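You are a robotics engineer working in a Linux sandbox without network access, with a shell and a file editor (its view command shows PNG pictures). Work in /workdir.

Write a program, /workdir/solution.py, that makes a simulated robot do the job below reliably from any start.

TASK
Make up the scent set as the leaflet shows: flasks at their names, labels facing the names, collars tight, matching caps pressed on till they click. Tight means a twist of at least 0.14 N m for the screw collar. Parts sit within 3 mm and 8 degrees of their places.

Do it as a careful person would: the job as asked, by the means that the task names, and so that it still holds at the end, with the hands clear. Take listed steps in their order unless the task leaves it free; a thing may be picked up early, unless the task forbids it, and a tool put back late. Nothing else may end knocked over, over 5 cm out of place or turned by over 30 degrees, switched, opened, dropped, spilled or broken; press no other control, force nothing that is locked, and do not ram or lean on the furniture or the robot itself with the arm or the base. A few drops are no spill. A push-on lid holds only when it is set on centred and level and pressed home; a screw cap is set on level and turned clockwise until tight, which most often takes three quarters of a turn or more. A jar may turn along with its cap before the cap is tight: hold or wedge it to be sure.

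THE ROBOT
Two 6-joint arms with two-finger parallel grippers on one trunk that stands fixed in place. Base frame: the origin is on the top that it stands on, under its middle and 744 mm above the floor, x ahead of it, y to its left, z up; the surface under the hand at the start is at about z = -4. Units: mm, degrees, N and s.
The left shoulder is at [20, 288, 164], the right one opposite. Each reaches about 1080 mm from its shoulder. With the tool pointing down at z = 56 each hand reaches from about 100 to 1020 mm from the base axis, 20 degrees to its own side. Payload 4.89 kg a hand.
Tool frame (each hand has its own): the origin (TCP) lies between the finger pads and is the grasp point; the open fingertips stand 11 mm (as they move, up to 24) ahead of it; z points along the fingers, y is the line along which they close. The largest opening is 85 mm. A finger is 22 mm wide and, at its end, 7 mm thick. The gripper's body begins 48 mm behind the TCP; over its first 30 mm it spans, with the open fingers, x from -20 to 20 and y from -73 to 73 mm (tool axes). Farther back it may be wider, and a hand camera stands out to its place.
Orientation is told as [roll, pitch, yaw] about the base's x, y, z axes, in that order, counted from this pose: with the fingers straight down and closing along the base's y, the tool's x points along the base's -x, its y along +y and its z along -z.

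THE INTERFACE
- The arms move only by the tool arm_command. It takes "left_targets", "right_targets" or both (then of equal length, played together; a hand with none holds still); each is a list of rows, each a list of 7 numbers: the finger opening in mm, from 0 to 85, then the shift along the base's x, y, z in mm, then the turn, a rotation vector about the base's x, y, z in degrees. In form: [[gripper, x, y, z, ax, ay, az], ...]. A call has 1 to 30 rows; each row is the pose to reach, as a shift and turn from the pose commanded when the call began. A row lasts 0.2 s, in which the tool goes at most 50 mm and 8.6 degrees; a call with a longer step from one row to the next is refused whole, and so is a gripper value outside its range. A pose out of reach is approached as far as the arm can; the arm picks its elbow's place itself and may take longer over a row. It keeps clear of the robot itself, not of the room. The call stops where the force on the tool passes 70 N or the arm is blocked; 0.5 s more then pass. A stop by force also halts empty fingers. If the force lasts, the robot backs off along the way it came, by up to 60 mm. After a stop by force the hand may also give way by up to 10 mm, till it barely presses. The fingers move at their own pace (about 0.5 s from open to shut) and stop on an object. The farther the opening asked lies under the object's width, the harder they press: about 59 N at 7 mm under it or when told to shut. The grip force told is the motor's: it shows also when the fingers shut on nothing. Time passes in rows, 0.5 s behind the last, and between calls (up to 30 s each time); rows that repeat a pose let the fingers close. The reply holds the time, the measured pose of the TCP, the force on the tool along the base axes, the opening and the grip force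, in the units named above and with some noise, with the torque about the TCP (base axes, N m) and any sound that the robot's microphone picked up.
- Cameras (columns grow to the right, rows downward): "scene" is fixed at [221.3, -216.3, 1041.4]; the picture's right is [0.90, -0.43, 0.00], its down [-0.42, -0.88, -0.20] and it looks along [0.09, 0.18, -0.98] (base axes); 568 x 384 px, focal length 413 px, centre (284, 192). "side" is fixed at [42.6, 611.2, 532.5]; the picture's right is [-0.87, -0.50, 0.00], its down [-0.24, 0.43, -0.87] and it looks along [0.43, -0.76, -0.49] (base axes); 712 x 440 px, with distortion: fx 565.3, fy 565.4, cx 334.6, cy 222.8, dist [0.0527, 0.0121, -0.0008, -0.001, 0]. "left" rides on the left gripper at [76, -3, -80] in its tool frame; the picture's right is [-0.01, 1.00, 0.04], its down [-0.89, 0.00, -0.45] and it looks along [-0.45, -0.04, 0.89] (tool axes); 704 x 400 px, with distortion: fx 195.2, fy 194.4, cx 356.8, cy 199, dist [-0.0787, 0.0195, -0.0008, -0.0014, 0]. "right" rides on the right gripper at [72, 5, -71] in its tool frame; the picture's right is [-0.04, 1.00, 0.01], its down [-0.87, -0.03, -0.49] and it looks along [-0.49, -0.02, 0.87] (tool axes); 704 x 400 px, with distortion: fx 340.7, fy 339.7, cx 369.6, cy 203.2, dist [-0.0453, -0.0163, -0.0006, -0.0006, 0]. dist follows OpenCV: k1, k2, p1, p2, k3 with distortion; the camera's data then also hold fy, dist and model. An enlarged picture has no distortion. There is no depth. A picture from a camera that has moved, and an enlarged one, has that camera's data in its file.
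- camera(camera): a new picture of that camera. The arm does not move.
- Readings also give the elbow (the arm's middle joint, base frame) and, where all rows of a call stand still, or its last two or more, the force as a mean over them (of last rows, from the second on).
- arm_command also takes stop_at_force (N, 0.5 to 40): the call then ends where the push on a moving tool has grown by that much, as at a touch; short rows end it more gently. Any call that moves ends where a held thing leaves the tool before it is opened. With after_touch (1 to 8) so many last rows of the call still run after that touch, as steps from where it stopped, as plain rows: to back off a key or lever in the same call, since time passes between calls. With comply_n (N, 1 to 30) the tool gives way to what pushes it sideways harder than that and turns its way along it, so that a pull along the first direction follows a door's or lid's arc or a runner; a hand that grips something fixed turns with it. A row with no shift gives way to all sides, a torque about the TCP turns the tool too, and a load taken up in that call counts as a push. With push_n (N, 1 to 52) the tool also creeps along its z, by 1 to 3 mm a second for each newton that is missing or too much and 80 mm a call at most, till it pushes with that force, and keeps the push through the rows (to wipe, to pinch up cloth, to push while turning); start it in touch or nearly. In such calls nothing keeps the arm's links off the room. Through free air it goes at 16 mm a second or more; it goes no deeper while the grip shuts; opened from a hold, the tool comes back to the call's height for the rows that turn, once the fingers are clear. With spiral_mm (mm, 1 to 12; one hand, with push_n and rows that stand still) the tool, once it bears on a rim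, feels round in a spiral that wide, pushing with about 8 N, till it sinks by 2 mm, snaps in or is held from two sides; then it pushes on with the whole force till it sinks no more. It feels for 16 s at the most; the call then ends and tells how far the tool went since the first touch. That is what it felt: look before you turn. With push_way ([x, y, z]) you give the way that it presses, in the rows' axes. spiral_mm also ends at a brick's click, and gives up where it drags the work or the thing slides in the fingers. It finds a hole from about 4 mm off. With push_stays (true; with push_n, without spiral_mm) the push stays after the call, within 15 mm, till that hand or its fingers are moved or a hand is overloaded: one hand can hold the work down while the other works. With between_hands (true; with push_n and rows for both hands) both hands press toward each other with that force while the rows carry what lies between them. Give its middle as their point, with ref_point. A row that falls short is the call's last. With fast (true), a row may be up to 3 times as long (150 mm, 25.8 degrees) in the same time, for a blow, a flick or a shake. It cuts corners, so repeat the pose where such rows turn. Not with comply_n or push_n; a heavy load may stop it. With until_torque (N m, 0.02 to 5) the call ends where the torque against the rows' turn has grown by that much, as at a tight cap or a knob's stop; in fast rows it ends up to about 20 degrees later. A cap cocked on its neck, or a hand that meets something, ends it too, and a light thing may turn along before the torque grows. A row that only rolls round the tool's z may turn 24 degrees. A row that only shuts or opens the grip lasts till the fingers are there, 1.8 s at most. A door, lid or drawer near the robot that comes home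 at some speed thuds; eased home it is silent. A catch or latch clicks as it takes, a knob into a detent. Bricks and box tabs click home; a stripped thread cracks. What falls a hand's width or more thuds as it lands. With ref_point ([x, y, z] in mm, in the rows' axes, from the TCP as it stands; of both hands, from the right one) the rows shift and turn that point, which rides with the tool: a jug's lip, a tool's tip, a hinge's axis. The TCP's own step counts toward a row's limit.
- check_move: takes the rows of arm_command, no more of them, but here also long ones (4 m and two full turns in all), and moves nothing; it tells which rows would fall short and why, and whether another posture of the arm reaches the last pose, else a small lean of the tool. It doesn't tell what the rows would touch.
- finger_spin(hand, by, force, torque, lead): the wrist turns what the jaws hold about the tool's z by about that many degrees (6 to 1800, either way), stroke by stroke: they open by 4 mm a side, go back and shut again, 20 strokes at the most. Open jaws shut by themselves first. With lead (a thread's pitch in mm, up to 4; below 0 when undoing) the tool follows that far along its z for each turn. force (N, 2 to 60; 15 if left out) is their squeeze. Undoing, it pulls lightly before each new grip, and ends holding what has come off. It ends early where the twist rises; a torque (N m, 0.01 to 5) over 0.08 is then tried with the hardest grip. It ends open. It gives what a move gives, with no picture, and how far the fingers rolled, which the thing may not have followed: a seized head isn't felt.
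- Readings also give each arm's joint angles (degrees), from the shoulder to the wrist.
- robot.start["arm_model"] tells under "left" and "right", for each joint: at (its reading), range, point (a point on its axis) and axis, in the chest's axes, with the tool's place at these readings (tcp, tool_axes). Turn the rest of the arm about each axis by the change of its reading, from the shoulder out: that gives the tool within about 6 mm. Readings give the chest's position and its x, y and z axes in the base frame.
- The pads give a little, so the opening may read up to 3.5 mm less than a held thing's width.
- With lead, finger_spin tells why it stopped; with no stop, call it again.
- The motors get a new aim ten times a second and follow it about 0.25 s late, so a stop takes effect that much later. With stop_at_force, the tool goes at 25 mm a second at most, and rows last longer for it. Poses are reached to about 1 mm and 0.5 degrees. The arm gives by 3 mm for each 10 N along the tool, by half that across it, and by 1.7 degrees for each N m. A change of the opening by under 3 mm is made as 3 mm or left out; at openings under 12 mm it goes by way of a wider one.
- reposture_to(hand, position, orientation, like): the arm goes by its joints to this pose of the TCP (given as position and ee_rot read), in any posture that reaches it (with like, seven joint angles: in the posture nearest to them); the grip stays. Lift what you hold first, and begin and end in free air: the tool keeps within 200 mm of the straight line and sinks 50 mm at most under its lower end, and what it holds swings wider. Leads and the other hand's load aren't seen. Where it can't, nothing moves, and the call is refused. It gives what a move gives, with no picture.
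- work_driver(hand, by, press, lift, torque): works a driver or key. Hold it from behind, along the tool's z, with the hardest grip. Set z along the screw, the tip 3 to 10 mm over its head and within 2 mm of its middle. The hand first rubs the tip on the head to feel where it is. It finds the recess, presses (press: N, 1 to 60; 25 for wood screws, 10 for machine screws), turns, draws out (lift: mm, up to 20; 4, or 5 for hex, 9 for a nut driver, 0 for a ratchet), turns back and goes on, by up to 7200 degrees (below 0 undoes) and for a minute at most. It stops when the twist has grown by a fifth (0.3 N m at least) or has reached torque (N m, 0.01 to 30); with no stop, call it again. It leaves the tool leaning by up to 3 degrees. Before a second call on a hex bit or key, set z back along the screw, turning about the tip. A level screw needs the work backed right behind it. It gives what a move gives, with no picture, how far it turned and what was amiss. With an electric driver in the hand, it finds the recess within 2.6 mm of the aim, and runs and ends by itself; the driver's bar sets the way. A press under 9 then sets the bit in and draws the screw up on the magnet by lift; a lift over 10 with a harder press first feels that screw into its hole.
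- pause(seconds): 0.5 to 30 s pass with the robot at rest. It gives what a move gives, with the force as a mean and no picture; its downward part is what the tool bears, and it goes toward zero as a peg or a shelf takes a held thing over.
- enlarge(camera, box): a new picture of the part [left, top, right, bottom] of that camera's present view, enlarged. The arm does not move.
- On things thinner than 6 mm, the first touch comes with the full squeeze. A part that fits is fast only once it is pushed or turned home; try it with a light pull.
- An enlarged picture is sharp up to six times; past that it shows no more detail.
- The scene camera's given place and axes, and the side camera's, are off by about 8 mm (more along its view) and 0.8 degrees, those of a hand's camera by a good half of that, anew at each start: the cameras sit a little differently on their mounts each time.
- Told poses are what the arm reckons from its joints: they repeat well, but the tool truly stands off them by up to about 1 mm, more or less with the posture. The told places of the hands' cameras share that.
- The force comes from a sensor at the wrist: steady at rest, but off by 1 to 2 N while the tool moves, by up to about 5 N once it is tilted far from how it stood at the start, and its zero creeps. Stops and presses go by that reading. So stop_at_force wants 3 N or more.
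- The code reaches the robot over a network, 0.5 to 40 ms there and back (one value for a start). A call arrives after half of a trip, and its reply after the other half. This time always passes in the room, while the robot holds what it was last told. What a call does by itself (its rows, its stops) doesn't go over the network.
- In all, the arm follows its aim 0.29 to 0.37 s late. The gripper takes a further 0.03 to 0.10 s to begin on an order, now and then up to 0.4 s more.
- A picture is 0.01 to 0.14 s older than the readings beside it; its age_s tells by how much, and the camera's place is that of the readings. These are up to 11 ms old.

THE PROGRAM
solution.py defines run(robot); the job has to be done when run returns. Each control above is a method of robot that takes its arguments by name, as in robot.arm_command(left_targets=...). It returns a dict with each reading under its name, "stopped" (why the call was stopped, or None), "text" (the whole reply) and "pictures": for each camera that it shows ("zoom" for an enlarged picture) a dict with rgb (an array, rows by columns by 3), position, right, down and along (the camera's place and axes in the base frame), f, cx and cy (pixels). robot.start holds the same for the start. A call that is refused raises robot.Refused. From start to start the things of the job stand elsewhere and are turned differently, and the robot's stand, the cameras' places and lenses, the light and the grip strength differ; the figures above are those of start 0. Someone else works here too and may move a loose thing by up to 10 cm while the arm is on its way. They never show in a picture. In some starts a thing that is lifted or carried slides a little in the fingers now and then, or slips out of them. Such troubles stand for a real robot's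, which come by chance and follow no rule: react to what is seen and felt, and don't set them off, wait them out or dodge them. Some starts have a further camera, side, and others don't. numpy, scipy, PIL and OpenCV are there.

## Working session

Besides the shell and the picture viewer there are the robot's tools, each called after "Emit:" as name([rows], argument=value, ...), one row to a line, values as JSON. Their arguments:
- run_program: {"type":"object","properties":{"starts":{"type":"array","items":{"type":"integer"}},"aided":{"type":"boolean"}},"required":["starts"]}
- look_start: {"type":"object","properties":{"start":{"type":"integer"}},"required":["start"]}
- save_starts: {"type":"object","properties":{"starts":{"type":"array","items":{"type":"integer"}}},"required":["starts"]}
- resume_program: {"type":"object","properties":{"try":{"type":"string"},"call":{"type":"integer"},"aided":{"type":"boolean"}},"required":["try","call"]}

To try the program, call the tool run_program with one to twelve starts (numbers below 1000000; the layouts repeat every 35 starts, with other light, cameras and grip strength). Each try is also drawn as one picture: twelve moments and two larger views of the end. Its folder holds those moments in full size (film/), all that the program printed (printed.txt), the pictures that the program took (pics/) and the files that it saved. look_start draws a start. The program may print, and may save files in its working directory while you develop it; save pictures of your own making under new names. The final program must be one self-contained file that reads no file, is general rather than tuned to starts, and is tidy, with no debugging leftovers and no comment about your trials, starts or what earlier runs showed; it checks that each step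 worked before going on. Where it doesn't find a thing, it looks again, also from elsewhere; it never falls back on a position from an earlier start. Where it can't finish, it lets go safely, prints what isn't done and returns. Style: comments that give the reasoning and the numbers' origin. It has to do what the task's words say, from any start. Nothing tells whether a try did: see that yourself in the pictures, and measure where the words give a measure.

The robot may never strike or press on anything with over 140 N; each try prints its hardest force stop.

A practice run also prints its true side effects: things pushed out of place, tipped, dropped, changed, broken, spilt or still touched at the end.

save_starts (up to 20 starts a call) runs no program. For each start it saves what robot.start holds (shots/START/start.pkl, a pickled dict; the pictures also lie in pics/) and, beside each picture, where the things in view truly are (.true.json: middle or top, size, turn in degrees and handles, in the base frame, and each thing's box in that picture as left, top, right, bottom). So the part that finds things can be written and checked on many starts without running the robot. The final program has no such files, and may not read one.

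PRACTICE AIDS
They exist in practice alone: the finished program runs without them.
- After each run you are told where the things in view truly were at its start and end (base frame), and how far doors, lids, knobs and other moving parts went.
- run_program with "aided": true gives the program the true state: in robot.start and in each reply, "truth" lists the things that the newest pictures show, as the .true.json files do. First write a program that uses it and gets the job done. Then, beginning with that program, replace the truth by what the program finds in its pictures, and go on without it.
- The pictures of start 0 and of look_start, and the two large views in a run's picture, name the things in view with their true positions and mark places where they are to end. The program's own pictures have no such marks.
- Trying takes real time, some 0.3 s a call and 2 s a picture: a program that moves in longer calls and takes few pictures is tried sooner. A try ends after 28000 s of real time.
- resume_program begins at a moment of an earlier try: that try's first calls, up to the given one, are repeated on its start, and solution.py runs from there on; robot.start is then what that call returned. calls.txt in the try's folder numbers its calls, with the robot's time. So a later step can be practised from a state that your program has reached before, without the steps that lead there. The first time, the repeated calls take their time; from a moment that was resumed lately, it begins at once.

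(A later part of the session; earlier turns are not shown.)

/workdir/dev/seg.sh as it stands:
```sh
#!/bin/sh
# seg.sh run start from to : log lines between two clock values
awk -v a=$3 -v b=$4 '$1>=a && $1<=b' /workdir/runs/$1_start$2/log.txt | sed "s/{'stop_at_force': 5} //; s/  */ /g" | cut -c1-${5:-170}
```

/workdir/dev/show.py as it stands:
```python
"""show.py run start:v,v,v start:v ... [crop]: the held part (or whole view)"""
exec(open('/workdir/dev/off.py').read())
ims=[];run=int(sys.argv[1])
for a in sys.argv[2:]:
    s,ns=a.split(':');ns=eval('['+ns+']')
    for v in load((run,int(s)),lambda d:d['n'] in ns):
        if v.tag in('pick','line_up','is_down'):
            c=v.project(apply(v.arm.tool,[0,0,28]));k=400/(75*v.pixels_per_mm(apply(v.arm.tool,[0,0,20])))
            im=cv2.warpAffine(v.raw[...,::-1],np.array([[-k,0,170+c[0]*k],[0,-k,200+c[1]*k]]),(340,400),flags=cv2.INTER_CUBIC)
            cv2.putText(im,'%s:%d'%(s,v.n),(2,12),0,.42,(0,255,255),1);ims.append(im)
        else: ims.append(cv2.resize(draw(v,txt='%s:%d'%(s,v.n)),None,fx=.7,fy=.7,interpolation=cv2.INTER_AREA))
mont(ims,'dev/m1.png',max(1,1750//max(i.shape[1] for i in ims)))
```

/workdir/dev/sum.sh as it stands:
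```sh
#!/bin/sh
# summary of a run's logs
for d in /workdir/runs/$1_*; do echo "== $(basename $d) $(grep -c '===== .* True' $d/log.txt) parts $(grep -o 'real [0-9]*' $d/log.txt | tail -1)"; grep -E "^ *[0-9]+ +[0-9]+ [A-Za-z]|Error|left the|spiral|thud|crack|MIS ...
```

Emit:
run_program(starts=[75,87,91,99,101,103,93,94,95,100,102,104], aided=true)

```text
start 75: the program ran to its end; ended at 1402 s after 1006 calls; force stops 0; side effects: none; picture: runs/028_start75/film.png
truly, at the start (base frame, mm): rose flask middle [301.0, 184.0, 27.0], turned 113.0 degrees; spray pump middle [441.0, 70.0, 48.0], turned 74.0 degrees; violet flask middle [249.0, 98.0, 38.0], turned 174.0 degrees; spray pump middle [438.0, 23.0, 48.0], turned -92.0 degrees; lime flask middle [344.0, -26.0, 38.0], turned -57.0 degrees; spray pump middle [436.0, -25.0, 48.0], turned -92.0 degrees; amber flask middle [225.0, 140.0, 38.0], turned 20.0 degrees; spray pump middle [434.0, -73.0, 48.0], turned -92.0 degrees; screw collar middle [244.0, -394.0, 15.0], turned -92.0 degrees; pink flask cap middle [426.0, -335.0, 19.0], turned -111.0 degrees; screw collar middle [241.0, -456.0, 15.0], turned -92.0 degrees; purple flask cap middle [353.0, -376.0, 19.0], turned -32.0 degrees; screw collar middle [342.0, -476.0, 15.0], turned 153.0 degrees; green flask cap middle [381.0, -543.0, 19.0], turned -84.0 degrees; screw collar middle [308.0, -459.0, 15.0], turned -92.0 degrees; orange flask cap middle [429.0, -427.0, 19.0], turned 165.0 degrees
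truly, at the end (base frame, mm): rose flask middle [284.0, -117.0, 47.0], turned -93.0 degrees; spray pump middle [279.0, -247.0, 65.0], turned 89.0 degrees; violet flask middle [281.0, -181.0, 47.0], turned -93.0 degrees; spray pump middle [281.0, -182.0, 65.0], turned -76.0 degrees; lime flask middle [279.0, -246.0, 47.0], turned -92.0 degrees; spray pump middle [284.0, -117.0, 65.0], turned -108.0 degrees; amber flask middle [276.0, -311.0, 47.0], turned -92.0 degrees; spray pump middle [276.0, -312.0, 65.0], turned -64.0 degrees; screw collar middle [279.0, -246.0, 81.0], turned -149.0 degrees; pink flask cap middle [284.0, -117.0, 101.0], turned -111.0 degrees; screw collar middle [281.0, -181.0, 81.0], turned 180.0 degrees; purple flask cap middle [281.0, -181.0, 101.0], turned -2.0 degrees; screw collar middle [284.0, -117.0, 81.0], turned 172.0 degrees; green flask cap middle [279.0, -246.0, 101.0], turned -69.0 degrees; screw collar middle [276.0, -311.0, 81.0], turned -119.0 degrees; orange flask cap middle [276.0, -311.0, 101.0], turned 165.0 degrees

start 87: the program ran to its end; ended at 1251 s after 971 calls; force stops 0; side effects: none; picture: runs/028_start87/film.png
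truly, at the start (base frame, mm): rose flask middle [199.0, 108.0, 36.0], turned 174.0 degrees; spray pump middle [404.0, 109.0, 46.0], turned -116.0 degrees; violet flask middle [242.0, -13.0, 36.0], turned -103.0 degrees; spray pump middle [410.0, 60.0, 46.0], turned -83.0 degrees; lime flask middle [322.0, -4.0, 36.0], turned -48.0 degrees; spray pump middle [415.0, 12.0, 46.0], turned -1.0 degrees; amber flask middle [263.0, 118.0, 36.0], turned -85.0 degrees; spray pump middle [431.0, -64.0, 46.0], turned -129.0 degrees; screw collar middle [281.0, -391.0, 12.0], turned -83.0 degrees; pink flask cap middle [395.0, -429.0, 16.0], turned 97.0 degrees; screw collar middle [258.0, -502.0, 12.0], turned 171.0 degrees; purple flask cap middle [439.0, -360.0, 16.0], turned -158.0 degrees; screw collar middle [348.0, -383.0, 12.0], turned -83.0 degrees; green flask cap middle [408.0, -528.0, 16.0], turned -37.0 degrees; screw collar middle [356.0, -446.0, 12.0], turned -83.0 degrees; orange flask cap middle [388.0, -261.0, 16.0], turned -131.0 degrees
truly, at the end (base frame, mm): rose flask middle [277.0, -104.0, 45.0], turned -83.0 degrees; spray pump middle [284.0, -171.0, 64.0], turned -100.0 degrees; violet flask middle [284.0, -170.0, 45.0], turned -84.0 degrees; spray pump middle [300.0, -302.0, 64.0], turned -81.0 degrees; lime flask middle [292.0, -236.0, 45.0], turned -83.0 degrees; spray pump middle [292.0, -237.0, 64.0], turned 0.0 degrees; amber flask middle [300.0, -302.0, 45.0], turned -83.0 degrees; spray pump middle [277.0, -104.0, 64.0], turned -160.0 degrees; screw collar middle [284.0, -170.0, 80.0], turned -51.0 degrees; pink flask cap middle [277.0, -104.0, 100.0], turned 176.0 degrees; screw collar middle [277.0, -104.0, 80.0], turned -128.0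 degrees; purple flask cap middle [284.0, -170.0, 100.0], turned -127.0 degrees; screw collar middle [300.0, -302.0, 80.0], turned 83.0 degrees; green flask cap middle [292.0, -236.0, 100.0], turned 18.0 degrees; screw collar middle [292.0, -236.0, 80.0], turned -157.0 degrees; orange flask cap middle [300.0, -302.0, 100.0], turned -161.0 degrees

start 91: the program ran to its end; ended at 1271 s after 894 calls; force stops 0; side effects: none; picture: runs/028_start91/film.png
truly, at the start (base frame, mm): rose flask middle [309.0, 243.0, 32.0], turned 149.0 degrees; spray pump middle [427.0, 150.0, 52.0], turned -161.0 degrees; violet flask middle [164.0, 108.0, 32.0], turned -79.0 degrees; spray pump middle [432.0, 104.0, 52.0], turned -83.0 degrees; lime flask middle [348.0, 42.0, 42.0], turned -48.0 degrees; spray pump middle [438.0, 57.0, 52.0], turned -83.0 degrees; amber flask middle [215.0, 178.0, 42.0], turned -169.0 degrees; spray pump middle [443.0, 11.0, 52.0], turned -83.0 degrees; screw collar middle [310.0, -329.0, 20.0], turned -83.0 degrees; pink flask cap middle [471.0, -250.0, 23.0], turned -11.0 degrees; screw collar middle [318.0, -390.0, 20.0], turned -83.0 degrees; purple flask cap middle [467.0, -431.0, 23.0], turned -8.0 degrees; screw collar middle [394.0, -249.0, 20.0], turned 117.0 degrees; green flask cap middle [485.0, -184.0, 23.0], turned 149.0 degrees; screw collar middle [383.0, -382.0, 20.0], turned -83.0 degrees; orange flask cap middle [455.0, -385.0, 23.0], turned -2.0 degrees
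truly, at the end (base frame, mm): rose flask middle [305.0, -55.0, 51.0], turned -84.0 degrees; spray pump middle [327.0, -244.0, 69.0], turned -147.0 degrees; violet flask middle [313.0, -118.0, 51.0], turned -83.0 degrees; spray pump middle [320.0, -182.0, 69.0], turned -66.0 degrees; lime flask middle [320.0, -181.0, 51.0], turned -83.0 degrees; spray pump middle [305.0, -55.0, 69.0], turned -72.0 degrees; amber flask middle [327.0, -244.0, 51.0], turned -83.0 degrees; spray pump middle [313.0, -118.0, 69.0], turned -112.0 degrees; screw collar middle [320.0, -181.0, 85.0], turned 172.0 degrees; pink flask cap middle [305.0, -55.0, 104.0], turned 34.0 degrees; screw collar middle [313.0, -118.0, 85.0], turned -65.0 degrees; purple flask cap middle [313.0, -118.0, 104.0], turned 55.0 degrees; screw collar middle [327.0, -244.0, 85.0], turned 54.0 degrees; green flask cap middle [320.0, -181.0, 104.0], turned 179.0 degrees; screw collar middle [305.0, -55.0, 85.0], turned -97.0 degrees; orange flask cap middle [327.0, -244.0, 104.0], turned 10.0 degrees

start 99: the program ran to its end; ended at 1979 s after 1703 calls; force stops 0; side effects: none; picture: runs/028_start99/film.png
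truly, at the start (base frame, mm): rose flask middle [348.0, 207.0, 38.0], turned 128.0 degrees; spray pump middle [468.0, 133.0, 48.0], turned -3.0 degrees; violet flask middle [283.0, 51.0, 38.0], turned -116.0 degrees; spray pump middle [463.0, 85.0, 48.0], turned -96.0 degrees; lime flask middle [363.0, 42.0, 38.0], turned -61.0 degrees; spray pump middle [457.0, 36.0, 48.0], turned -16.0 degrees; amber flask middle [226.0, 182.0, 27.0], turned -115.0 degrees; spray pump middle [452.0, -12.0, 48.0], turned -96.0 degrees; screw collar middle [236.0, -325.0, 14.0], turned -96.0 degrees; pink flask cap middle [298.0, -438.0, 18.0], turned -15.0 degrees; screw collar middle [200.0, -440.0, 14.0], turned -119.0 degrees; purple flask cap middle [385.0, -456.0, 18.0], turned -93.0 degrees; screw collar middle [303.0, -332.0, 14.0], turned -96.0 degrees; green flask cap middle [357.0, -193.0, 18.0], turned -147.0 degrees; screw collar middle [296.0, -395.0, 14.0], turned -96.0 degrees; orange flask cap middle [348.0, -335.0, 18.0], turned 33.0 degrees
truly, at the end (base frame, mm): rose flask middle [296.0, -47.0, 47.0], turned -97.0 degrees; spray pump middle [274.0, -243.0, 66.0], turned 9.0 degrees; violet flask middle [380.0, -68.0, 38.0], turned -72.0 degrees; spray pump middle [281.0, -178.0, 66.0], turned -96.0 degrees; lime flask middle [281.0, -178.0, 47.0], turned -96.0 degrees; spray pump middle [296.0, -47.0, 66.0], turned 42.0 degrees; amber flask middle [274.0, -243.0, 47.0], turned -96.0 degrees; spray pump middle [452.0, -12.0, 48.0], turned -96.0 degrees; screw collar middle [296.0, -47.0, 82.0], turned -151.0 degrees; pink flask cap middle [296.0, -47.0, 102.0], turned -10.0 degrees; screw collar middle [274.0, -243.0, 82.0], turned -99.0 degrees; purple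 flask cap middle [386.0, -456.0, 18.0], turned -93.0 degrees; screw collar middle [304.0, -333.0, 14.0], turned -96.0 degrees; green flask cap middle [281.0, -178.0, 102.0], turned 93.0 degrees; screw collar middle [281.0, -178.0, 82.0], turned 143.0 degrees; orange flask cap middle [274.0, -243.0, 102.0], turned 48.0 degrees

start 101: the program ran to its end; ended at 1935 s after 2395 calls; force stops 0; side effects: none; picture: runs/028_start101/film.png
truly, at the start (base frame, mm): rose flask middle [261.0, 504.0, 10.0], turned -170.0 degrees; spray pump middle [419.0, 419.0, 49.0], turned 47.0 degrees; violet flask middle [156.0, 379.0, 27.0], turned -71.0 degrees; spray pump middle [423.0, 371.0, 49.0], turned -85.0 degrees; lime flask middle [334.0, 310.0, 38.0], turned -50.0 degrees; spray pump middle [427.0, 323.0, 49.0], turned 129.0 degrees; amber flask middle [214.0, 407.0, 38.0], turned 22.0 degrees; spray pump middle [430.0, 275.0, 49.0], turned -85.0 degrees; screw collar middle [280.0, -71.0, 15.0], turned -85.0 degrees; pink flask cap middle [442.0, -164.0, 19.0], turned 106.0 degrees; screw collar middle [433.0, 78.0, 15.0], turned 85.0 degrees; purple flask cap middle [278.0, -168.0, 19.0], turned 103.0 degrees; screw collar middle [347.0, -65.0, 15.0], turned -85.0 degrees; green flask cap middle [424.0, -105.0, 19.0], turned -174.0 degrees; screw collar middle [352.0, -128.0, 15.0], turned -85.0 degrees; orange flask cap middle [391.0, 54.0, 19.0], turned -121.0 degrees
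truly, at the end (base frame, mm): rose flask middle [285.0, 213.0, 48.0], turned -85.0 degrees; spray pump middle [290.0, 147.0, 66.0], turned 84.0 degrees; violet flask middle [290.0, 147.0, 48.0], turned -86.0 degrees; spray pump middle [296.0, 81.0, 66.0], turned 170.0 degrees; lime flask middle [296.0, 81.0, 48.0], turned -85.0 degrees; spray pump middle [285.0, 212.0, 66.0], turned 145.0 degrees; amber flask middle [301.0, 16.0, 48.0], turned -86.0 degrees; spray pump middle [301.0, 16.0, 66.0], turned -41.0 degrees; screw collar middle [290.0, 147.0, 82.0], turned -112.0 degrees; pink flask cap middle [285.0, 213.0, 102.0], turned -110.0 degrees; screw collar middle [296.0, 81.0, 82.0], turned 84.0 degrees; purple flask cap middle [290.0, 147.0, 102.0], turned 171.0 degrees; screw collar middle [301.0, 16.0, 82.0], turned -137.0 degrees; green flask cap middle [296.0, 81.0, 102.0], turned -139.0 degrees; screw collar middle [285.0, 213.0, 82.0], turned -69.0 degrees; orange flask cap middle [301.0, 16.0, 102.0], turned -136.0 degrees

start 103: the program ran to its end; ended at 1219 s after 863 calls; force stops 0; side effects: none; picture: runs/028_start103/film.png
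truly, at the start (base frame, mm): rose flask middle [249.0, 450.0, 41.0], turned 81.0 degrees; spray pump middle [448.0, 413.0, 51.0], turned -22.0 degrees; violet flask middle [280.0, 309.0, 41.0], turned -109.0 degrees; spray pump middle [449.0, 366.0, 51.0], turned -139.0 degrees; lime flask middle [358.0, 311.0, 41.0], turned -54.0 degrees; spray pump middle [450.0, 318.0, 51.0], turned -89.0 degrees; amber flask middle [390.0, 471.0, 41.0], turned -90.0 degrees; spray pump middle [452.0, 271.0, 51.0], turned -139.0 degrees; screw collar middle [285.0, -61.0, 18.0], turned -89.0 degrees; pink flask cap middle [488.0, -12.0, 22.0], turned -128.0 degrees; screw collar middle [286.0, -123.0, 18.0], turned -89.0 degrees; purple flask cap middle [417.0, -127.0, 22.0], turned 126.0 degrees; screw collar middle [351.0, -59.0, 18.0], turned -89.0 degrees; green flask cap middle [432.0, -226.0, 22.0], turned -174.0 degrees; screw collar middle [343.0, -139.0, 18.0], turned 61.0 degrees; orange flask cap middle [450.0, 37.0, 22.0], turned -11.0 degrees
truly, at the end (base frame, mm): rose flask middle [306.0, 217.0, 50.0], turned -90.0 degrees; spray pump middle [307.0, 152.0, 68.0], turned -128.0 degrees; violet flask middle [307.0, 153.0, 50.0], turned -89.0 degrees; spray pump middle [308.0, 88.0, 68.0], turned 115.0 degrees; lime flask middle [309.0, 88.0, 50.0], turned -89.0 degrees; spray pump middle [306.0, 217.0, 68.0], turned -180.0 degrees; amber flask middle [310.0, 23.0, 50.0], turned -90.0 degrees; spray pump middle [309.0, 23.0, 68.0], turned -153.0 degrees; screw collar middle [309.0, 88.0, 84.0], turned 14.0 degrees; pink flask cap middle [306.0, 217.0, 104.0], turned -68.0 degrees; purple flask cap middle [307.0, 153.0, 104.0], turned 156.0 degrees; screw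 collar middle [310.0, 23.0, 84.0], turned -11.0 degrees; green flask cap middle [309.0, 88.0, 104.0], turned -55.0 degrees; screw collar middle [307.0, 153.0, 84.0], turned -171.0 degrees; orange flask cap middle [310.0, 23.0, 104.0], turned 19.0 degrees; scent set leaflet middle [639.0, 96.0, 130.0], turned -91.0 degrees

start 93: the program ran to its end; ended at 1243 s after 990 calls; force stops 0; side effects: none; picture: runs/028_start93/film.png
truly, at the start (base frame, mm): rose flask middle [308.0, 219.0, 40.0], turned 55.0 degrees; spray pump middle [411.0, 175.0, 51.0], turned 9.0 degrees; violet flask middle [238.0, 67.0, 40.0], turned -108.0 degrees; spray pump middle [412.0, 126.0, 51.0], turned 71.0 degrees; lime flask middle [319.0, 69.0, 40.0], turned -53.0 degrees; spray pump middle [414.0, 77.0, 51.0], turned 9.0 degrees; amber flask middle [197.0, 212.0, 40.0], turned -144.0 degrees; spray pump middle [415.0, 28.0, 51.0], turned 59.0 degrees; screw collar middle [246.0, -315.0, 16.0], turned -88.0 degrees; pink flask cap middle [302.0, -392.0, 20.0], turned -132.0 degrees; screw collar middle [431.0, -227.0, 16.0], turned 152.0 degrees; purple flask cap middle [238.0, -408.0, 20.0], turned -162.0 degrees; screw collar middle [314.0, -313.0, 16.0], turned -88.0 degrees; green flask cap middle [372.0, -469.0, 20.0], turned 143.0 degrees; screw collar middle [412.0, -393.0, 16.0], turned 137.0 degrees; orange flask cap middle [471.0, -343.0, 20.0], turned -151.0 degrees
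truly, at the end (base frame, mm): rose flask middle [265.0, -28.0, 50.0], turned -88.0 degrees; spray pump middle [269.0, -161.0, 68.0], turned 73.0 degrees; violet flask middle [267.0, -94.0, 50.0], turned -88.0 degrees; spray pump middle [267.0, -95.0, 68.0], turned 87.0 degrees; lime flask middle [270.0, -161.0, 50.0], turned -88.0 degrees; spray pump middle [265.0, -28.0, 68.0], turned 0.0 degrees; amber flask middle [272.0, -227.0, 50.0], turned -88.0 degrees; spray pump middle [272.0, -227.0, 68.0], turned 89.0 degrees; screw collar middle [267.0, -94.0, 84.0], turned 44.0 degrees; pink flask cap middle [265.0, -28.0, 105.0], turned -57.0 degrees; screw collar middle [270.0, -161.0, 84.0], turned -8.0 degrees; purple flask cap middle [267.0, -94.0, 105.0], turned -132.0 degrees; screw collar middle [272.0, -227.0, 84.0], turned 113.0 degrees; green flask cap middle [270.0, -161.0, 105.0], turned -52.0 degrees; screw collar middle [265.0, -28.0, 84.0], turned 8.0 degrees; orange flask cap middle [272.0, -227.0, 105.0], turned 164.0 degrees

start 94: the program ran to its end; ended at 1238 s after 853 calls; force stops 0; side effects: none; picture: runs/028_start94/film.png
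truly, at the start (base frame, mm): rose flask middle [393.0, 207.0, 41.0], turned 23.0 degrees; spray pump middle [470.0, 182.0, 52.0], turned -94.0 degrees; violet flask middle [295.0, 95.0, 41.0], turned -114.0 degrees; spray pump middle [467.0, 135.0, 52.0], turned -94.0 degrees; lime flask middle [373.0, 90.0, 41.0], turned -59.0 degrees; spray pump middle [464.0, 88.0, 52.0], turned -132.0 degrees; amber flask middle [258.0, 196.0, 41.0], turned -119.0 degrees; spray pump middle [461.0, 41.0, 52.0], turned 125.0 degrees; screw collar middle [266.0, -270.0, 19.0], turned -94.0 degrees; pink flask cap middle [333.0, -369.0, 23.0], turned 79.0 degrees; screw collar middle [488.0, -191.0, 19.0], turned -138.0 degrees; purple flask cap middle [321.0, -407.0, 23.0], turned -100.0 degrees; screw collar middle [370.0, -231.0, 19.0], turned 120.0 degrees; green flask cap middle [408.0, -480.0, 12.0], turned -49.0 degrees; screw collar middle [405.0, -305.0, 19.0], turned 143.0 degrees; orange flask cap middle [442.0, -286.0, 23.0], turned 43.0 degrees
truly, at the end (base frame, mm): rose flask middle [312.0, 2.0, 51.0], turned -94.0 degrees; spray pump middle [303.0, -125.0, 68.0], turned 165.0 degrees; violet flask middle [307.0, -62.0, 51.0], turned -95.0 degrees; spray pump middle [312.0, 2.0, 68.0], turned -51.0 degrees; lime flask middle [303.0, -125.0, 51.0], turned -94.0 degrees; spray pump middle [308.0, -62.0, 68.0], turned -147.0 degrees; amber flask middle [299.0, -189.0, 51.0], turned -94.0 degrees; spray pump middle [299.0, -190.0, 68.0], turned 157.0 degrees; screw collar middle [312.0, 2.0, 84.0], turned 79.0 degrees; pink flask cap middle [312.0, 2.0, 103.0], turned -161.0 degrees; screw collar middle [303.0, -125.0, 84.0], turned -145.0 degrees; purple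 flask cap middle [307.0, -62.0, 103.0], turned -40.0 degrees; screw collar middle [299.0, -189.0, 84.0], turned 14.0 degrees; green flask cap middle [303.0, -125.0, 103.0], turned 56.0 degrees; screw collar middle [307.0, -62.0, 84.0], turned 66.0 degrees; orange flask cap middle [299.0, -189.0, 103.0], turned 14.0 degrees

start 95: the program ran to its end; ended at 1371 s after 1026 calls; force stops 0; side effects: none; picture: runs/028_start95/film.png
truly, at the start (base frame, mm): rose flask middle [368.0, 374.0, 23.0], turned -114.0 degrees; spray pump middle [448.0, 268.0, 44.0], turned -75.0 degrees; violet flask middle [271.0, 189.0, 34.0], turned -116.0 degrees; spray pump middle [443.0, 222.0, 44.0], turned -96.0 degrees; lime flask middle [348.0, 180.0, 34.0], turned -61.0 degrees; spray pump middle [438.0, 175.0, 44.0], turned -96.0 degrees; amber flask middle [244.0, 300.0, 34.0], turned 176.0 degrees; spray pump middle [433.0, 129.0, 44.0], turned -96.0 degrees; screw collar middle [227.0, -172.0, 11.0], turned -96.0 degrees; pink flask cap middle [433.0, -239.0, 15.0], turned -30.0 degrees; screw collar middle [220.0, -232.0, 11.0], turned -96.0 degrees; purple flask cap middle [429.0, -171.0, 15.0], turned 168.0 degrees; screw collar middle [332.0, -149.0, 11.0], turned -21.0 degrees; green flask cap middle [361.0, -397.0, 5.0], turned -50.0 degrees; screw collar middle [284.0, -314.0, 11.0], turned 152.0 degrees; orange flask cap middle [357.0, -250.0, 15.0], turned 123.0 degrees
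truly, at the end (base frame, mm): rose flask middle [284.0, 96.0, 43.0], turned -95.0 degrees; spray pump middle [263.0, -93.0, 60.0], turned -168.0 degrees; violet flask middle [277.0, 33.0, 43.0], turned -96.0 degrees; spray pump middle [283.0, 96.0, 60.0], turned -156.0 degrees; lime flask middle [270.0, -30.0, 43.0], turned -97.0 degrees; spray pump middle [277.0, 34.0, 60.0], turned 158.0 degrees; amber flask middle [263.0, -93.0, 43.0], turned -96.0 degrees; spray pump middle [270.0, -30.0, 60.0], turned -66.0 degrees; screw collar middle [263.0, -93.0, 76.0], turned 168.0 degrees; pink flask cap middle [284.0, 96.0, 95.0], turned 15.0 degrees; screw collar middle [270.0, -30.0, 76.0], turned -148.0 degrees; purple flask cap middle [277.0, 33.0, 95.0], turned -132.0 degrees; screw collar middle [277.0, 33.0, 76.0], turned -85.0 degrees; green flask cap middle [270.0, -30.0, 95.0], turned -105.0 degrees; screw collar middle [284.0, 96.0, 76.0], turned -139.0 degrees; orange flask cap middle [263.0, -93.0, 95.0], turned 153.0 degrees

start 100: the program ran to its end; ended at 1352 s after 919 calls; force stops 0; side effects: none; picture: runs/028_start100/film.png
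truly, at the start (base frame, mm): rose flask middle [342.0, 264.0, 40.0], turned 94.0 degrees; spray pump middle [458.0, 252.0, 50.0], turned -94.0 degrees; violet flask middle [283.0, 164.0, 40.0], turned -114.0 degrees; spray pump middle [455.0, 205.0, 50.0], turned -170.0 degrees; lime flask middle [361.0, 159.0, 40.0], turned -59.0 degrees; spray pump middle [452.0, 158.0, 50.0], turned 143.0 degrees; amber flask middle [191.0, 313.0, 29.0], turned -29.0 degrees; spray pump middle [449.0, 111.0, 50.0], turned -45.0 degrees; screw collar middle [254.0, -203.0, 17.0], turned -94.0 degrees; pink flask cap middle [406.0, -179.0, 21.0], turned -11.0 degrees; screw collar middle [381.0, -349.0, 17.0], turned 74.0 degrees; purple flask cap middle [336.0, -314.0, 21.0], turned 73.0 degrees; screw collar middle [320.0, -207.0, 17.0], turned -94.0 degrees; green flask cap middle [383.0, -292.0, 21.0], turned -56.0 degrees; screw collar middle [290.0, -295.0, 17.0], turned -164.0 degrees; orange flask cap middle [408.0, -104.0, 21.0], turned -128.0 degrees
truly, at the end (base frame, mm): rose flask middle [300.0, 71.0, 49.0], turned -94.0 degrees; spray pump middle [300.0, 71.0, 67.0], turned -169.0 degrees; violet flask middle [296.0, 7.0, 49.0], turned -94.0 degrees; spray pump middle [291.0, -58.0, 67.0], turned -141.0 degrees; lime flask middle [291.0, -57.0, 49.0], turned -93.0 degrees; spray pump middle [296.0, 6.0, 67.0], turned 128.0 degrees; amber flask middle [288.0, -121.0, 49.0], turned -94.0 degrees; spray pump middle [288.0, -121.0, 67.0], turned -30.0 degrees; screw collar middle [288.0, -121.0, 83.0], turned 65.0 degrees; pink flask cap middle [300.0, 71.0, 102.0], turned 19.0 degrees; screw collar middle [300.0, 71.0, 83.0], turned 114.0 degrees; purple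 flask cap middle [296.0, 7.0, 102.0], turned 117.0 degrees; screw collar middle [291.0, -57.0, 83.0], turned 142.0 degrees; green flask cap middle [291.0, -57.0, 102.0], turned -4.0 degrees; screw collar middle [296.0, 7.0, 83.0], turned 135.0 degrees; orange flask cap middle [288.0, -121.0, 102.0], turned -128.0 degrees

start 102: the program ran to its end; ended at 1247 s after 930 calls; force stops 0; side effects: none; picture: runs/028_start102/film.png
truly, at the start (base frame, mm): rose flask middle [381.0, 427.0, 34.0], turned -14.0 degrees; spray pump middle [460.0, 316.0, 55.0], turned -96.0 degrees; violet flask middle [273.0, 232.0, 45.0], turned -116.0 degrees; spray pump middle [455.0, 267.0, 55.0], turned -93.0 degrees; lime flask middle [354.0, 223.0, 45.0], turned -61.0 degrees; spray pump middle [449.0, 218.0, 55.0], turned -96.0 degrees; amber flask middle [259.0, 374.0, 45.0], turned -140.0 degrees; spray pump middle [444.0, 169.0, 55.0], turned -149.0 degrees; screw collar middle [227.0, -149.0, 21.0], turned -96.0 degrees; pink flask cap middle [325.0, -321.0, 25.0], turned -93.0 degrees; screw collar middle [352.0, -96.0, 21.0], turned 90.0 degrees; purple flask cap middle [322.0, -171.0, 25.0], turned -52.0 degrees; screw collar middle [377.0, -212.0, 21.0], turned -45.0 degrees; green flask cap middle [229.0, -260.0, 25.0], turned -128.0 degrees; screw collar middle [288.0, -219.0, 21.0], turned -96.0 degrees; orange flask cap middle [426.0, -145.0, 25.0], turned 26.0 degrees
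truly, at the end (base frame, mm): rose flask middle [287.0, 134.0, 54.0], turned -97.0 degrees; spray pump middle [280.0, 68.0, 73.0], turned -177.0 degrees; violet flask middle [279.0, 68.0, 54.0], turned -97.0 degrees; spray pump middle [272.0, 2.0, 73.0], turned -43.0 degrees; lime flask middle [272.0, 1.0, 54.0], turned -96.0 degrees; spray pump middle [286.0, 134.0, 73.0], turned -96.0 degrees; amber flask middle [265.0, -65.0, 54.0], turned -96.0 degrees; spray pump middle [265.0, -65.0, 73.0], turned 134.0 degrees; screw collar middle [272.0, 1.0, 89.0], turned 49.0 degrees; pink flask cap middle [287.0, 134.0, 110.0], turned 42.0 degrees; screw collar middle [287.0, 134.0, 89.0], turned -110.0 degrees; purple flask cap middle [279.0, 68.0, 110.0], turned -37.0 degrees; screw collar middle [279.0, 68.0, 89.0], turned 129.0 degrees; green flask cap middle [272.0, 1.0, 110.0], turned -118.0 degrees; screw collar middle [265.0, -65.0, 89.0], turned 34.0 degrees; orange flask cap middle [265.0, -65.0, 110.0], turned 56.0 degrees

start 104: the simulator could not run this start; take another
```

```bash
cd /workdir; dev/sum.sh 028 150 12
```

```text
== 028_start100 16 parts real 3027
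1255  818 lime cap: the cap has not clicked
1351  918 VERDICT OK worst 1.1 tray moved d[0.7 0.1 0.0]
== 028_start101 16 parts real 4362
 342  568 violet flask: the hand met something on its way down to the flask
 459  895 violet flask: the hand met something on its way down to the flask
 542 1214 violet flask: the left hand can't get at the flask
1703 2156 rose cap: the cap has not clicked
1843 2293 lime cap: the cap has not clicked
1935 2394 VERDICT OK worst 1.3 tray moved d[ 0.4  0.4 -0.0]
== 028_start102 16 parts real 2678
1247  929 VERDICT OK worst 1.5 tray moved d[ 0.0 -0.1  0.0]
== 028_start103 16 parts real 2739
1219  862 VERDICT OK worst 0.9 tray moved d[ 0.2  0.1 -0.0] r[ 0.0 -0.0 -0.3]
== 028_start75 16 parts real 3167
1401 1005 VERDICT OK worst 1.2 tray moved d[-0.2 -0.2 -0.0]
== 028_start87 16 parts real 2823
1251  970 VERDICT OK worst 1.2 tray moved d[ 0.5 -0.2  0.0]
== 028_start91 16 parts real 2800
1194  807 amber cap: the fingers, 0 mm apart, don't hold the cap
1270  893 VERDICT OK worst 2.3 tray moved d[-0.7  0.2  0.0]
== 028_start93 16 parts real 2725
1243  989 VERDICT OK worst 1.9 tray moved d[ 0.2 -0.0  0.0]
== 028_start94 16 parts real 2692
 248  232   feel flask try 0 gap 14.0 MISS
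 252  236   feel flask try 1 gap 12.5 MISS
1237  852 VERDICT OK worst 1.9 tray moved d[-0.7 -0.3 -0.0]
== 028_start95 16 parts real 2979
1371 1025 VERDICT OK worst 1.3 tray moved d[-0.0  0.2  0.0]
== 028_start99 12 parts real 4193
 169  162    > {} [284.8, -7.4, 186.8] F [0.0, 0.2, -0.1] w 0.0 {'stopped': 'stopped in row 6 (left hand): the held thing left the tool; the commanded
 169  162 violet flask: the left arm stopped in row 6 (left hand): the held thing left the tool; the commanded pose is now the measured one
 280  255   feel flask try 0 gap 9.3 MISS
 285  259   feel flask try 1 gap 13.4 MISS
 289  263   feel flask try 2 gap 11.8 MISS
 294  267   feel flask try 3 gap 11.5 MISS
 299  271   feel flask try 4 gap 9.4 MISS
 303  275   feel flask try 5 gap 11.8 MISS
 308  279   feel flask try 6 gap 10.2 MISS
 313  283   feel flask try 7 gap 12.6 MISS
 318  287   feel flask try 8 gap 11.8 MISS
 323  291   feel flask try 9 gap 9.4 MISS
```

```bash
cd /workdir && dev/seg.sh 028 99 140 300 150; grep -E "^ *[0-9]+ +[0-9]+ [A-Za-z]|plan|=====" runs/028_start99/log.txt | sed 's/  */ /g' | cut -c1-130 | sed -n 6,40p
```

```text
 149 149 identify flask violet [29, 31, 33] [281.8 52.4 38.8] 0.85 [282.7 51.1 3.9] h62.3 t0.1
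 154 153 plan [282.8 51.1 55.1] y-28 l0 cost 0.0 span 32 -> [ 287.7 -111.9 112.0] y-6 l0 True
 167 160 pick v36 0.94 d[-0.3 0.0 0.0]
 167 160 pick w 33.2 held [ 0.1 -0.2 52.1]
 169 162 > {} [284.8, -7.4, 186.8] F [0.0, 0.2, -0.1] w 0.0 {'stopped': 'stopped in row 6 (left hand): the held thing left the tool; the commanded pos
 169 162 violet flask: the left arm stopped in row 6 (left hand): the held thing left the tool; the commanded pose is now the measured one
 198 207 identify flask violet [44, 46] [282.8 51.1 31.8] 0.63 [349.3 105.6 19.0] h-61.0 t87.5
 209 212 plan [303.6 80.3 29.2] y-151 l44 cost 0.0 span 32 -> [ 404.1 -125.7 56.6] y69 l43 False
 219 217 flask v48 0.67 d[ 0.3 -0.5 0.0] r[ 0.0 0.0 -0.4]
 225 220 pick v49 0.64 d[0.4 0.1 0.4]
 225 220 pick w 33.2 held [30.4 -0.4 44.0]
 239 224 > [404.3, -125.4, 69.1] F [1.5, -0.2, 1.6] w 33.2 {'stopped': 'touch'}
 252 237 identify flask violet [50, 52] [ 407.6 -117.9 44.1] 0.74 [ 406.4 -119.6 16.5] h68.5 t0.3
 258 241 plan [ 406.3 -119.7 67.7] y-22 l0 cost 0.0 span 32 -> [ 287.4 -111.8 112.0] y174 l0 True
 262 245 flask v54 0.61 d[-0.3 0.4 0.0] r[-0.0 -0.0 0.3]
 269 248 pick v55 0.65 d[0.0 0.1 0.0]
 269 248 pick w 32.8 held [ 0.0 -0.2 51.2]
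 275 251 see_in_hand v56 0.62 d[-2.6 -0.3 3.3] r[ 0.2 -4.0 0.0]
 276 253 see_in_hand v57 0.65 d[-0.4 0.3 1.5] r[ 0.0 -0.4 0.0]
 280 255 > [285.3, -111.4, 78.7] F [-0.8, 0.1, -1.5] w 32.8 {'stopped': 'touch'}
 280 255 feel flask try 0 gap 9.3 MISS
 281 257 see_in_hand v58 0.65 d[ 0.0 -0.4 -0.3]
 285 259 > [285.9, -111.3, 82.5] F [-1.1, 0.2, -0.3] w 32.8 {'stopped': 'touch'}
 285 259 feel flask try 1 gap 13.4 MISS
 285 261 see_in_hand v59 0.65 d[-0.1 0.2 3.2] r[-0.0 0.3 0.0]
 289 263 > [288.0, -111.8, 84.1] F [0.0, 0.3, 0.5] w 32.8 {'stopped': 'touch'}
 289 263 feel flask try 2 gap 11.8 MISS
 290 265 see_in_hand v60 0.63 d[-0.0 0.0 0.2]
 294 267 > [287.4, -111.7, 84.0] F [0.1, 0.4, 0.6] w 32.8 {'stopped': 'touch'}
 294 267 feel flask try 3 gap 11.5 MISS
 295 269 see_in_hand v61 0.63 d[-0.2 -0.3 -0.2] r[ 0.1 -0.2 0.0]
 299 271 > [285.5, -111.6, 81.6] F [0.2, 0.7, 0.4] w 32.8 {'stopped': 'touch'}
 299 271 feel flask try 4 gap 9.4 MISS
 300 273 see_in_hand v62 0.66 d[-0.1 0.3 -0.0]
 258 241 plan [ 406.3 -119.7 67.7] y-22 l0 cost 0.0 span 32 -> [ 287.4 -111.8 112.0] y174 l0 True
 323 292 violet flask: the flask does not go in
 372 346 plan [ 403.3 -118.1 68.0] y-112 l0 cost 0.0 span 32 -> [ 288.4 -111.8 112.0] y84 l0 True
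 437 396 violet flask: the flask does not go in
 485 451 plan [ 403.7 -117.8 67.2] y68 l0 cost 0.0 span 32 -> [ 288.1 -112.2 112.0] y-96 l0 True
 546 508 violet flask: the flask does not go in
 595 562 plan [ 404.2 -116.4 67.4] y158 l0 cost 0.0 span 32 -> [ 288.0 -112.2 112.0] y-6 l0 True
 666 615 violet flask: the flask does not go in
 717 671 plan [ 406.3 -118.2 67.3] y-58 l0 cost 0.0 span 45 -> [383.0 -65.6 55.3] y-18 l0 False
 755 698 plan [382.0 -65.6 68.0] y-72 l0 cost 0.0 span 32 -> [ 287.7 -112.1 112.0] y84 l0 True
 810 747 violet flask: the flask does not go in
 860 801 plan [380.9 -68.2 68.0] y18 l0 cost 0.0 span 32 -> [ 287.8 -112.1 112.0] y174 l0 True
 930 855 violet flask: the flask does not go in
 978 910 plan [366.8 42.0 55.4] y-64 l0 cost 0.0 span 32 -> [ 280.5 -177.5 112.0] y-96 l0 True
1003 929 finish ===== flask 2 True real 2110
1014 943 plan [225.6 182.0 44.8] y65 l0 cost 0.0 span 32 -> [ 273.3 -243.4 112.0] y84 l0 True
1039 962 finish ===== flask 3 True real 2171
1063 1004 plan [457.5 36.0 92.5] y-114 l0 cost 5.6 span 12 -> [295.1 -46.1 197.7] y-54 l0 True
1098 1025 finish ===== pump 0 True real 2270
1109 1039 plan [457.8 88.6 94.8] y-42 l30 cost 4.7 span 12 -> [ 275.7 -173.3 200.0] y-42 l30 True
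1140 1059 finish ===== pump 2 True real 2345
1151 1073 plan [467.8 132.5 92.3] y-78 l0 cost 3.1 span 12 -> [ 273.1 -243.2 197.7] y-63 l0 True
1181 1093 finish ===== pump 3 True real 2418
1232 1193 plan [ 237.0 -322.3 32.7] y66 l15 cost 0.0 span 25 -> [ 399.3 -264.9 32.9] y126 l15 False
1277 1222 plan [ 400.8 -266.6 30.6] y12 l0 cost 0.0 span 25 -> [295.2 -46.5 164.6] y42 l0 True
1410 1258 finish ===== collar 0 True real 2932
1423 1317 plan [ 296.9 -398.3 32.8] y-78 l15 cost 0.0 span 25 -> [ 409.2 -381.6 32.9] y-78 l15 False
1459 1345 plan [ 409.2 -378.9 30.7] y-6 l0 cost 0.0 span 25 -> [ 280.7 -177.6 164.6] y24 l0 True
1589 1381 finish ===== collar 2 True real 3354
1611 1414 plan [ 205.9 -442.6 33.1] y-24 l30 cost 1.7 span 25 -> [ 398.3 -262.1 33.3] y116 l30 False
1659 1444 plan [ 401.2 -268.1 30.6] y-24 l0 cost 0.0 span 25 -> [ 273.7 -243.2 164.6] y6 l0 True
1788 1480 finish ===== collar 3 True real 3808
1813 1567 plan [ 299.8 -440.1 36.3] y-42 l15 cost 0.0 span 27 -> [ 398.4 -269.5 36.3] y-142 l15 False
1854 1595 plan [ 400.6 -268.0 34.1] y-60 l0 cost 3.6 span 27 -> [295.3 -46.5 167.9] y45 l0 True
1889 1620 finish ===== cap 0 True real 4003
```

```bash
cd /workdir && cat dev/reid.py; python dev/show.py 028 99:44,46,50,52,48,56
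```

```text
"""re-run identify on a run's logged view sets: reid.py run start [min_view max_view]"""
exec(open('/workdir/dev/off.py').read())
import re,time
run,s=int(sys.argv[1]),int(sys.argv[2]);lo,hi=(int(a) for a in sys.argv[3:5]) if len(sys.argv)>3 else (0,9999)
K={k.name:k for k in STEPS};ims=[]
for l in open(rundir((run,s))+'/log.txt'):
    m=re.search(r'identify (\w+) (\w+) (\[.*?\]) \[(.*?)\] (\S+)',l)
    if not m:continue
    ns=eval(m[3]);P=np.array(m[4].split(),float)
    if not lo<=ns[0]<=hi:continue
    W=load((run,s),lambda d:d['n'] in ns);d=W[0].d;t=time.time()
    W=[v.behind([(K[k].shape,d['tray']@pose([0,POCKETS[p],K[k].seat-POCKET_DEPTH])) for k,p in d['fitted']]) for v in W]
    sc,f=identify(W,K[m[1]],m[2],P,d['tray']@pose(-UP*25))
    print(m[1],m[2],ns,m[5],'-> %.2f'%sc,fs(f),'%.1fs'%(time.time()-t))
    ims+=[draw(v,K[m[1]].shape,f if f is not None else pose(P),220,'%d %.2f'%(v.n,sc)) for v in W]
mont(ims,'dev/m1.png',8)
```

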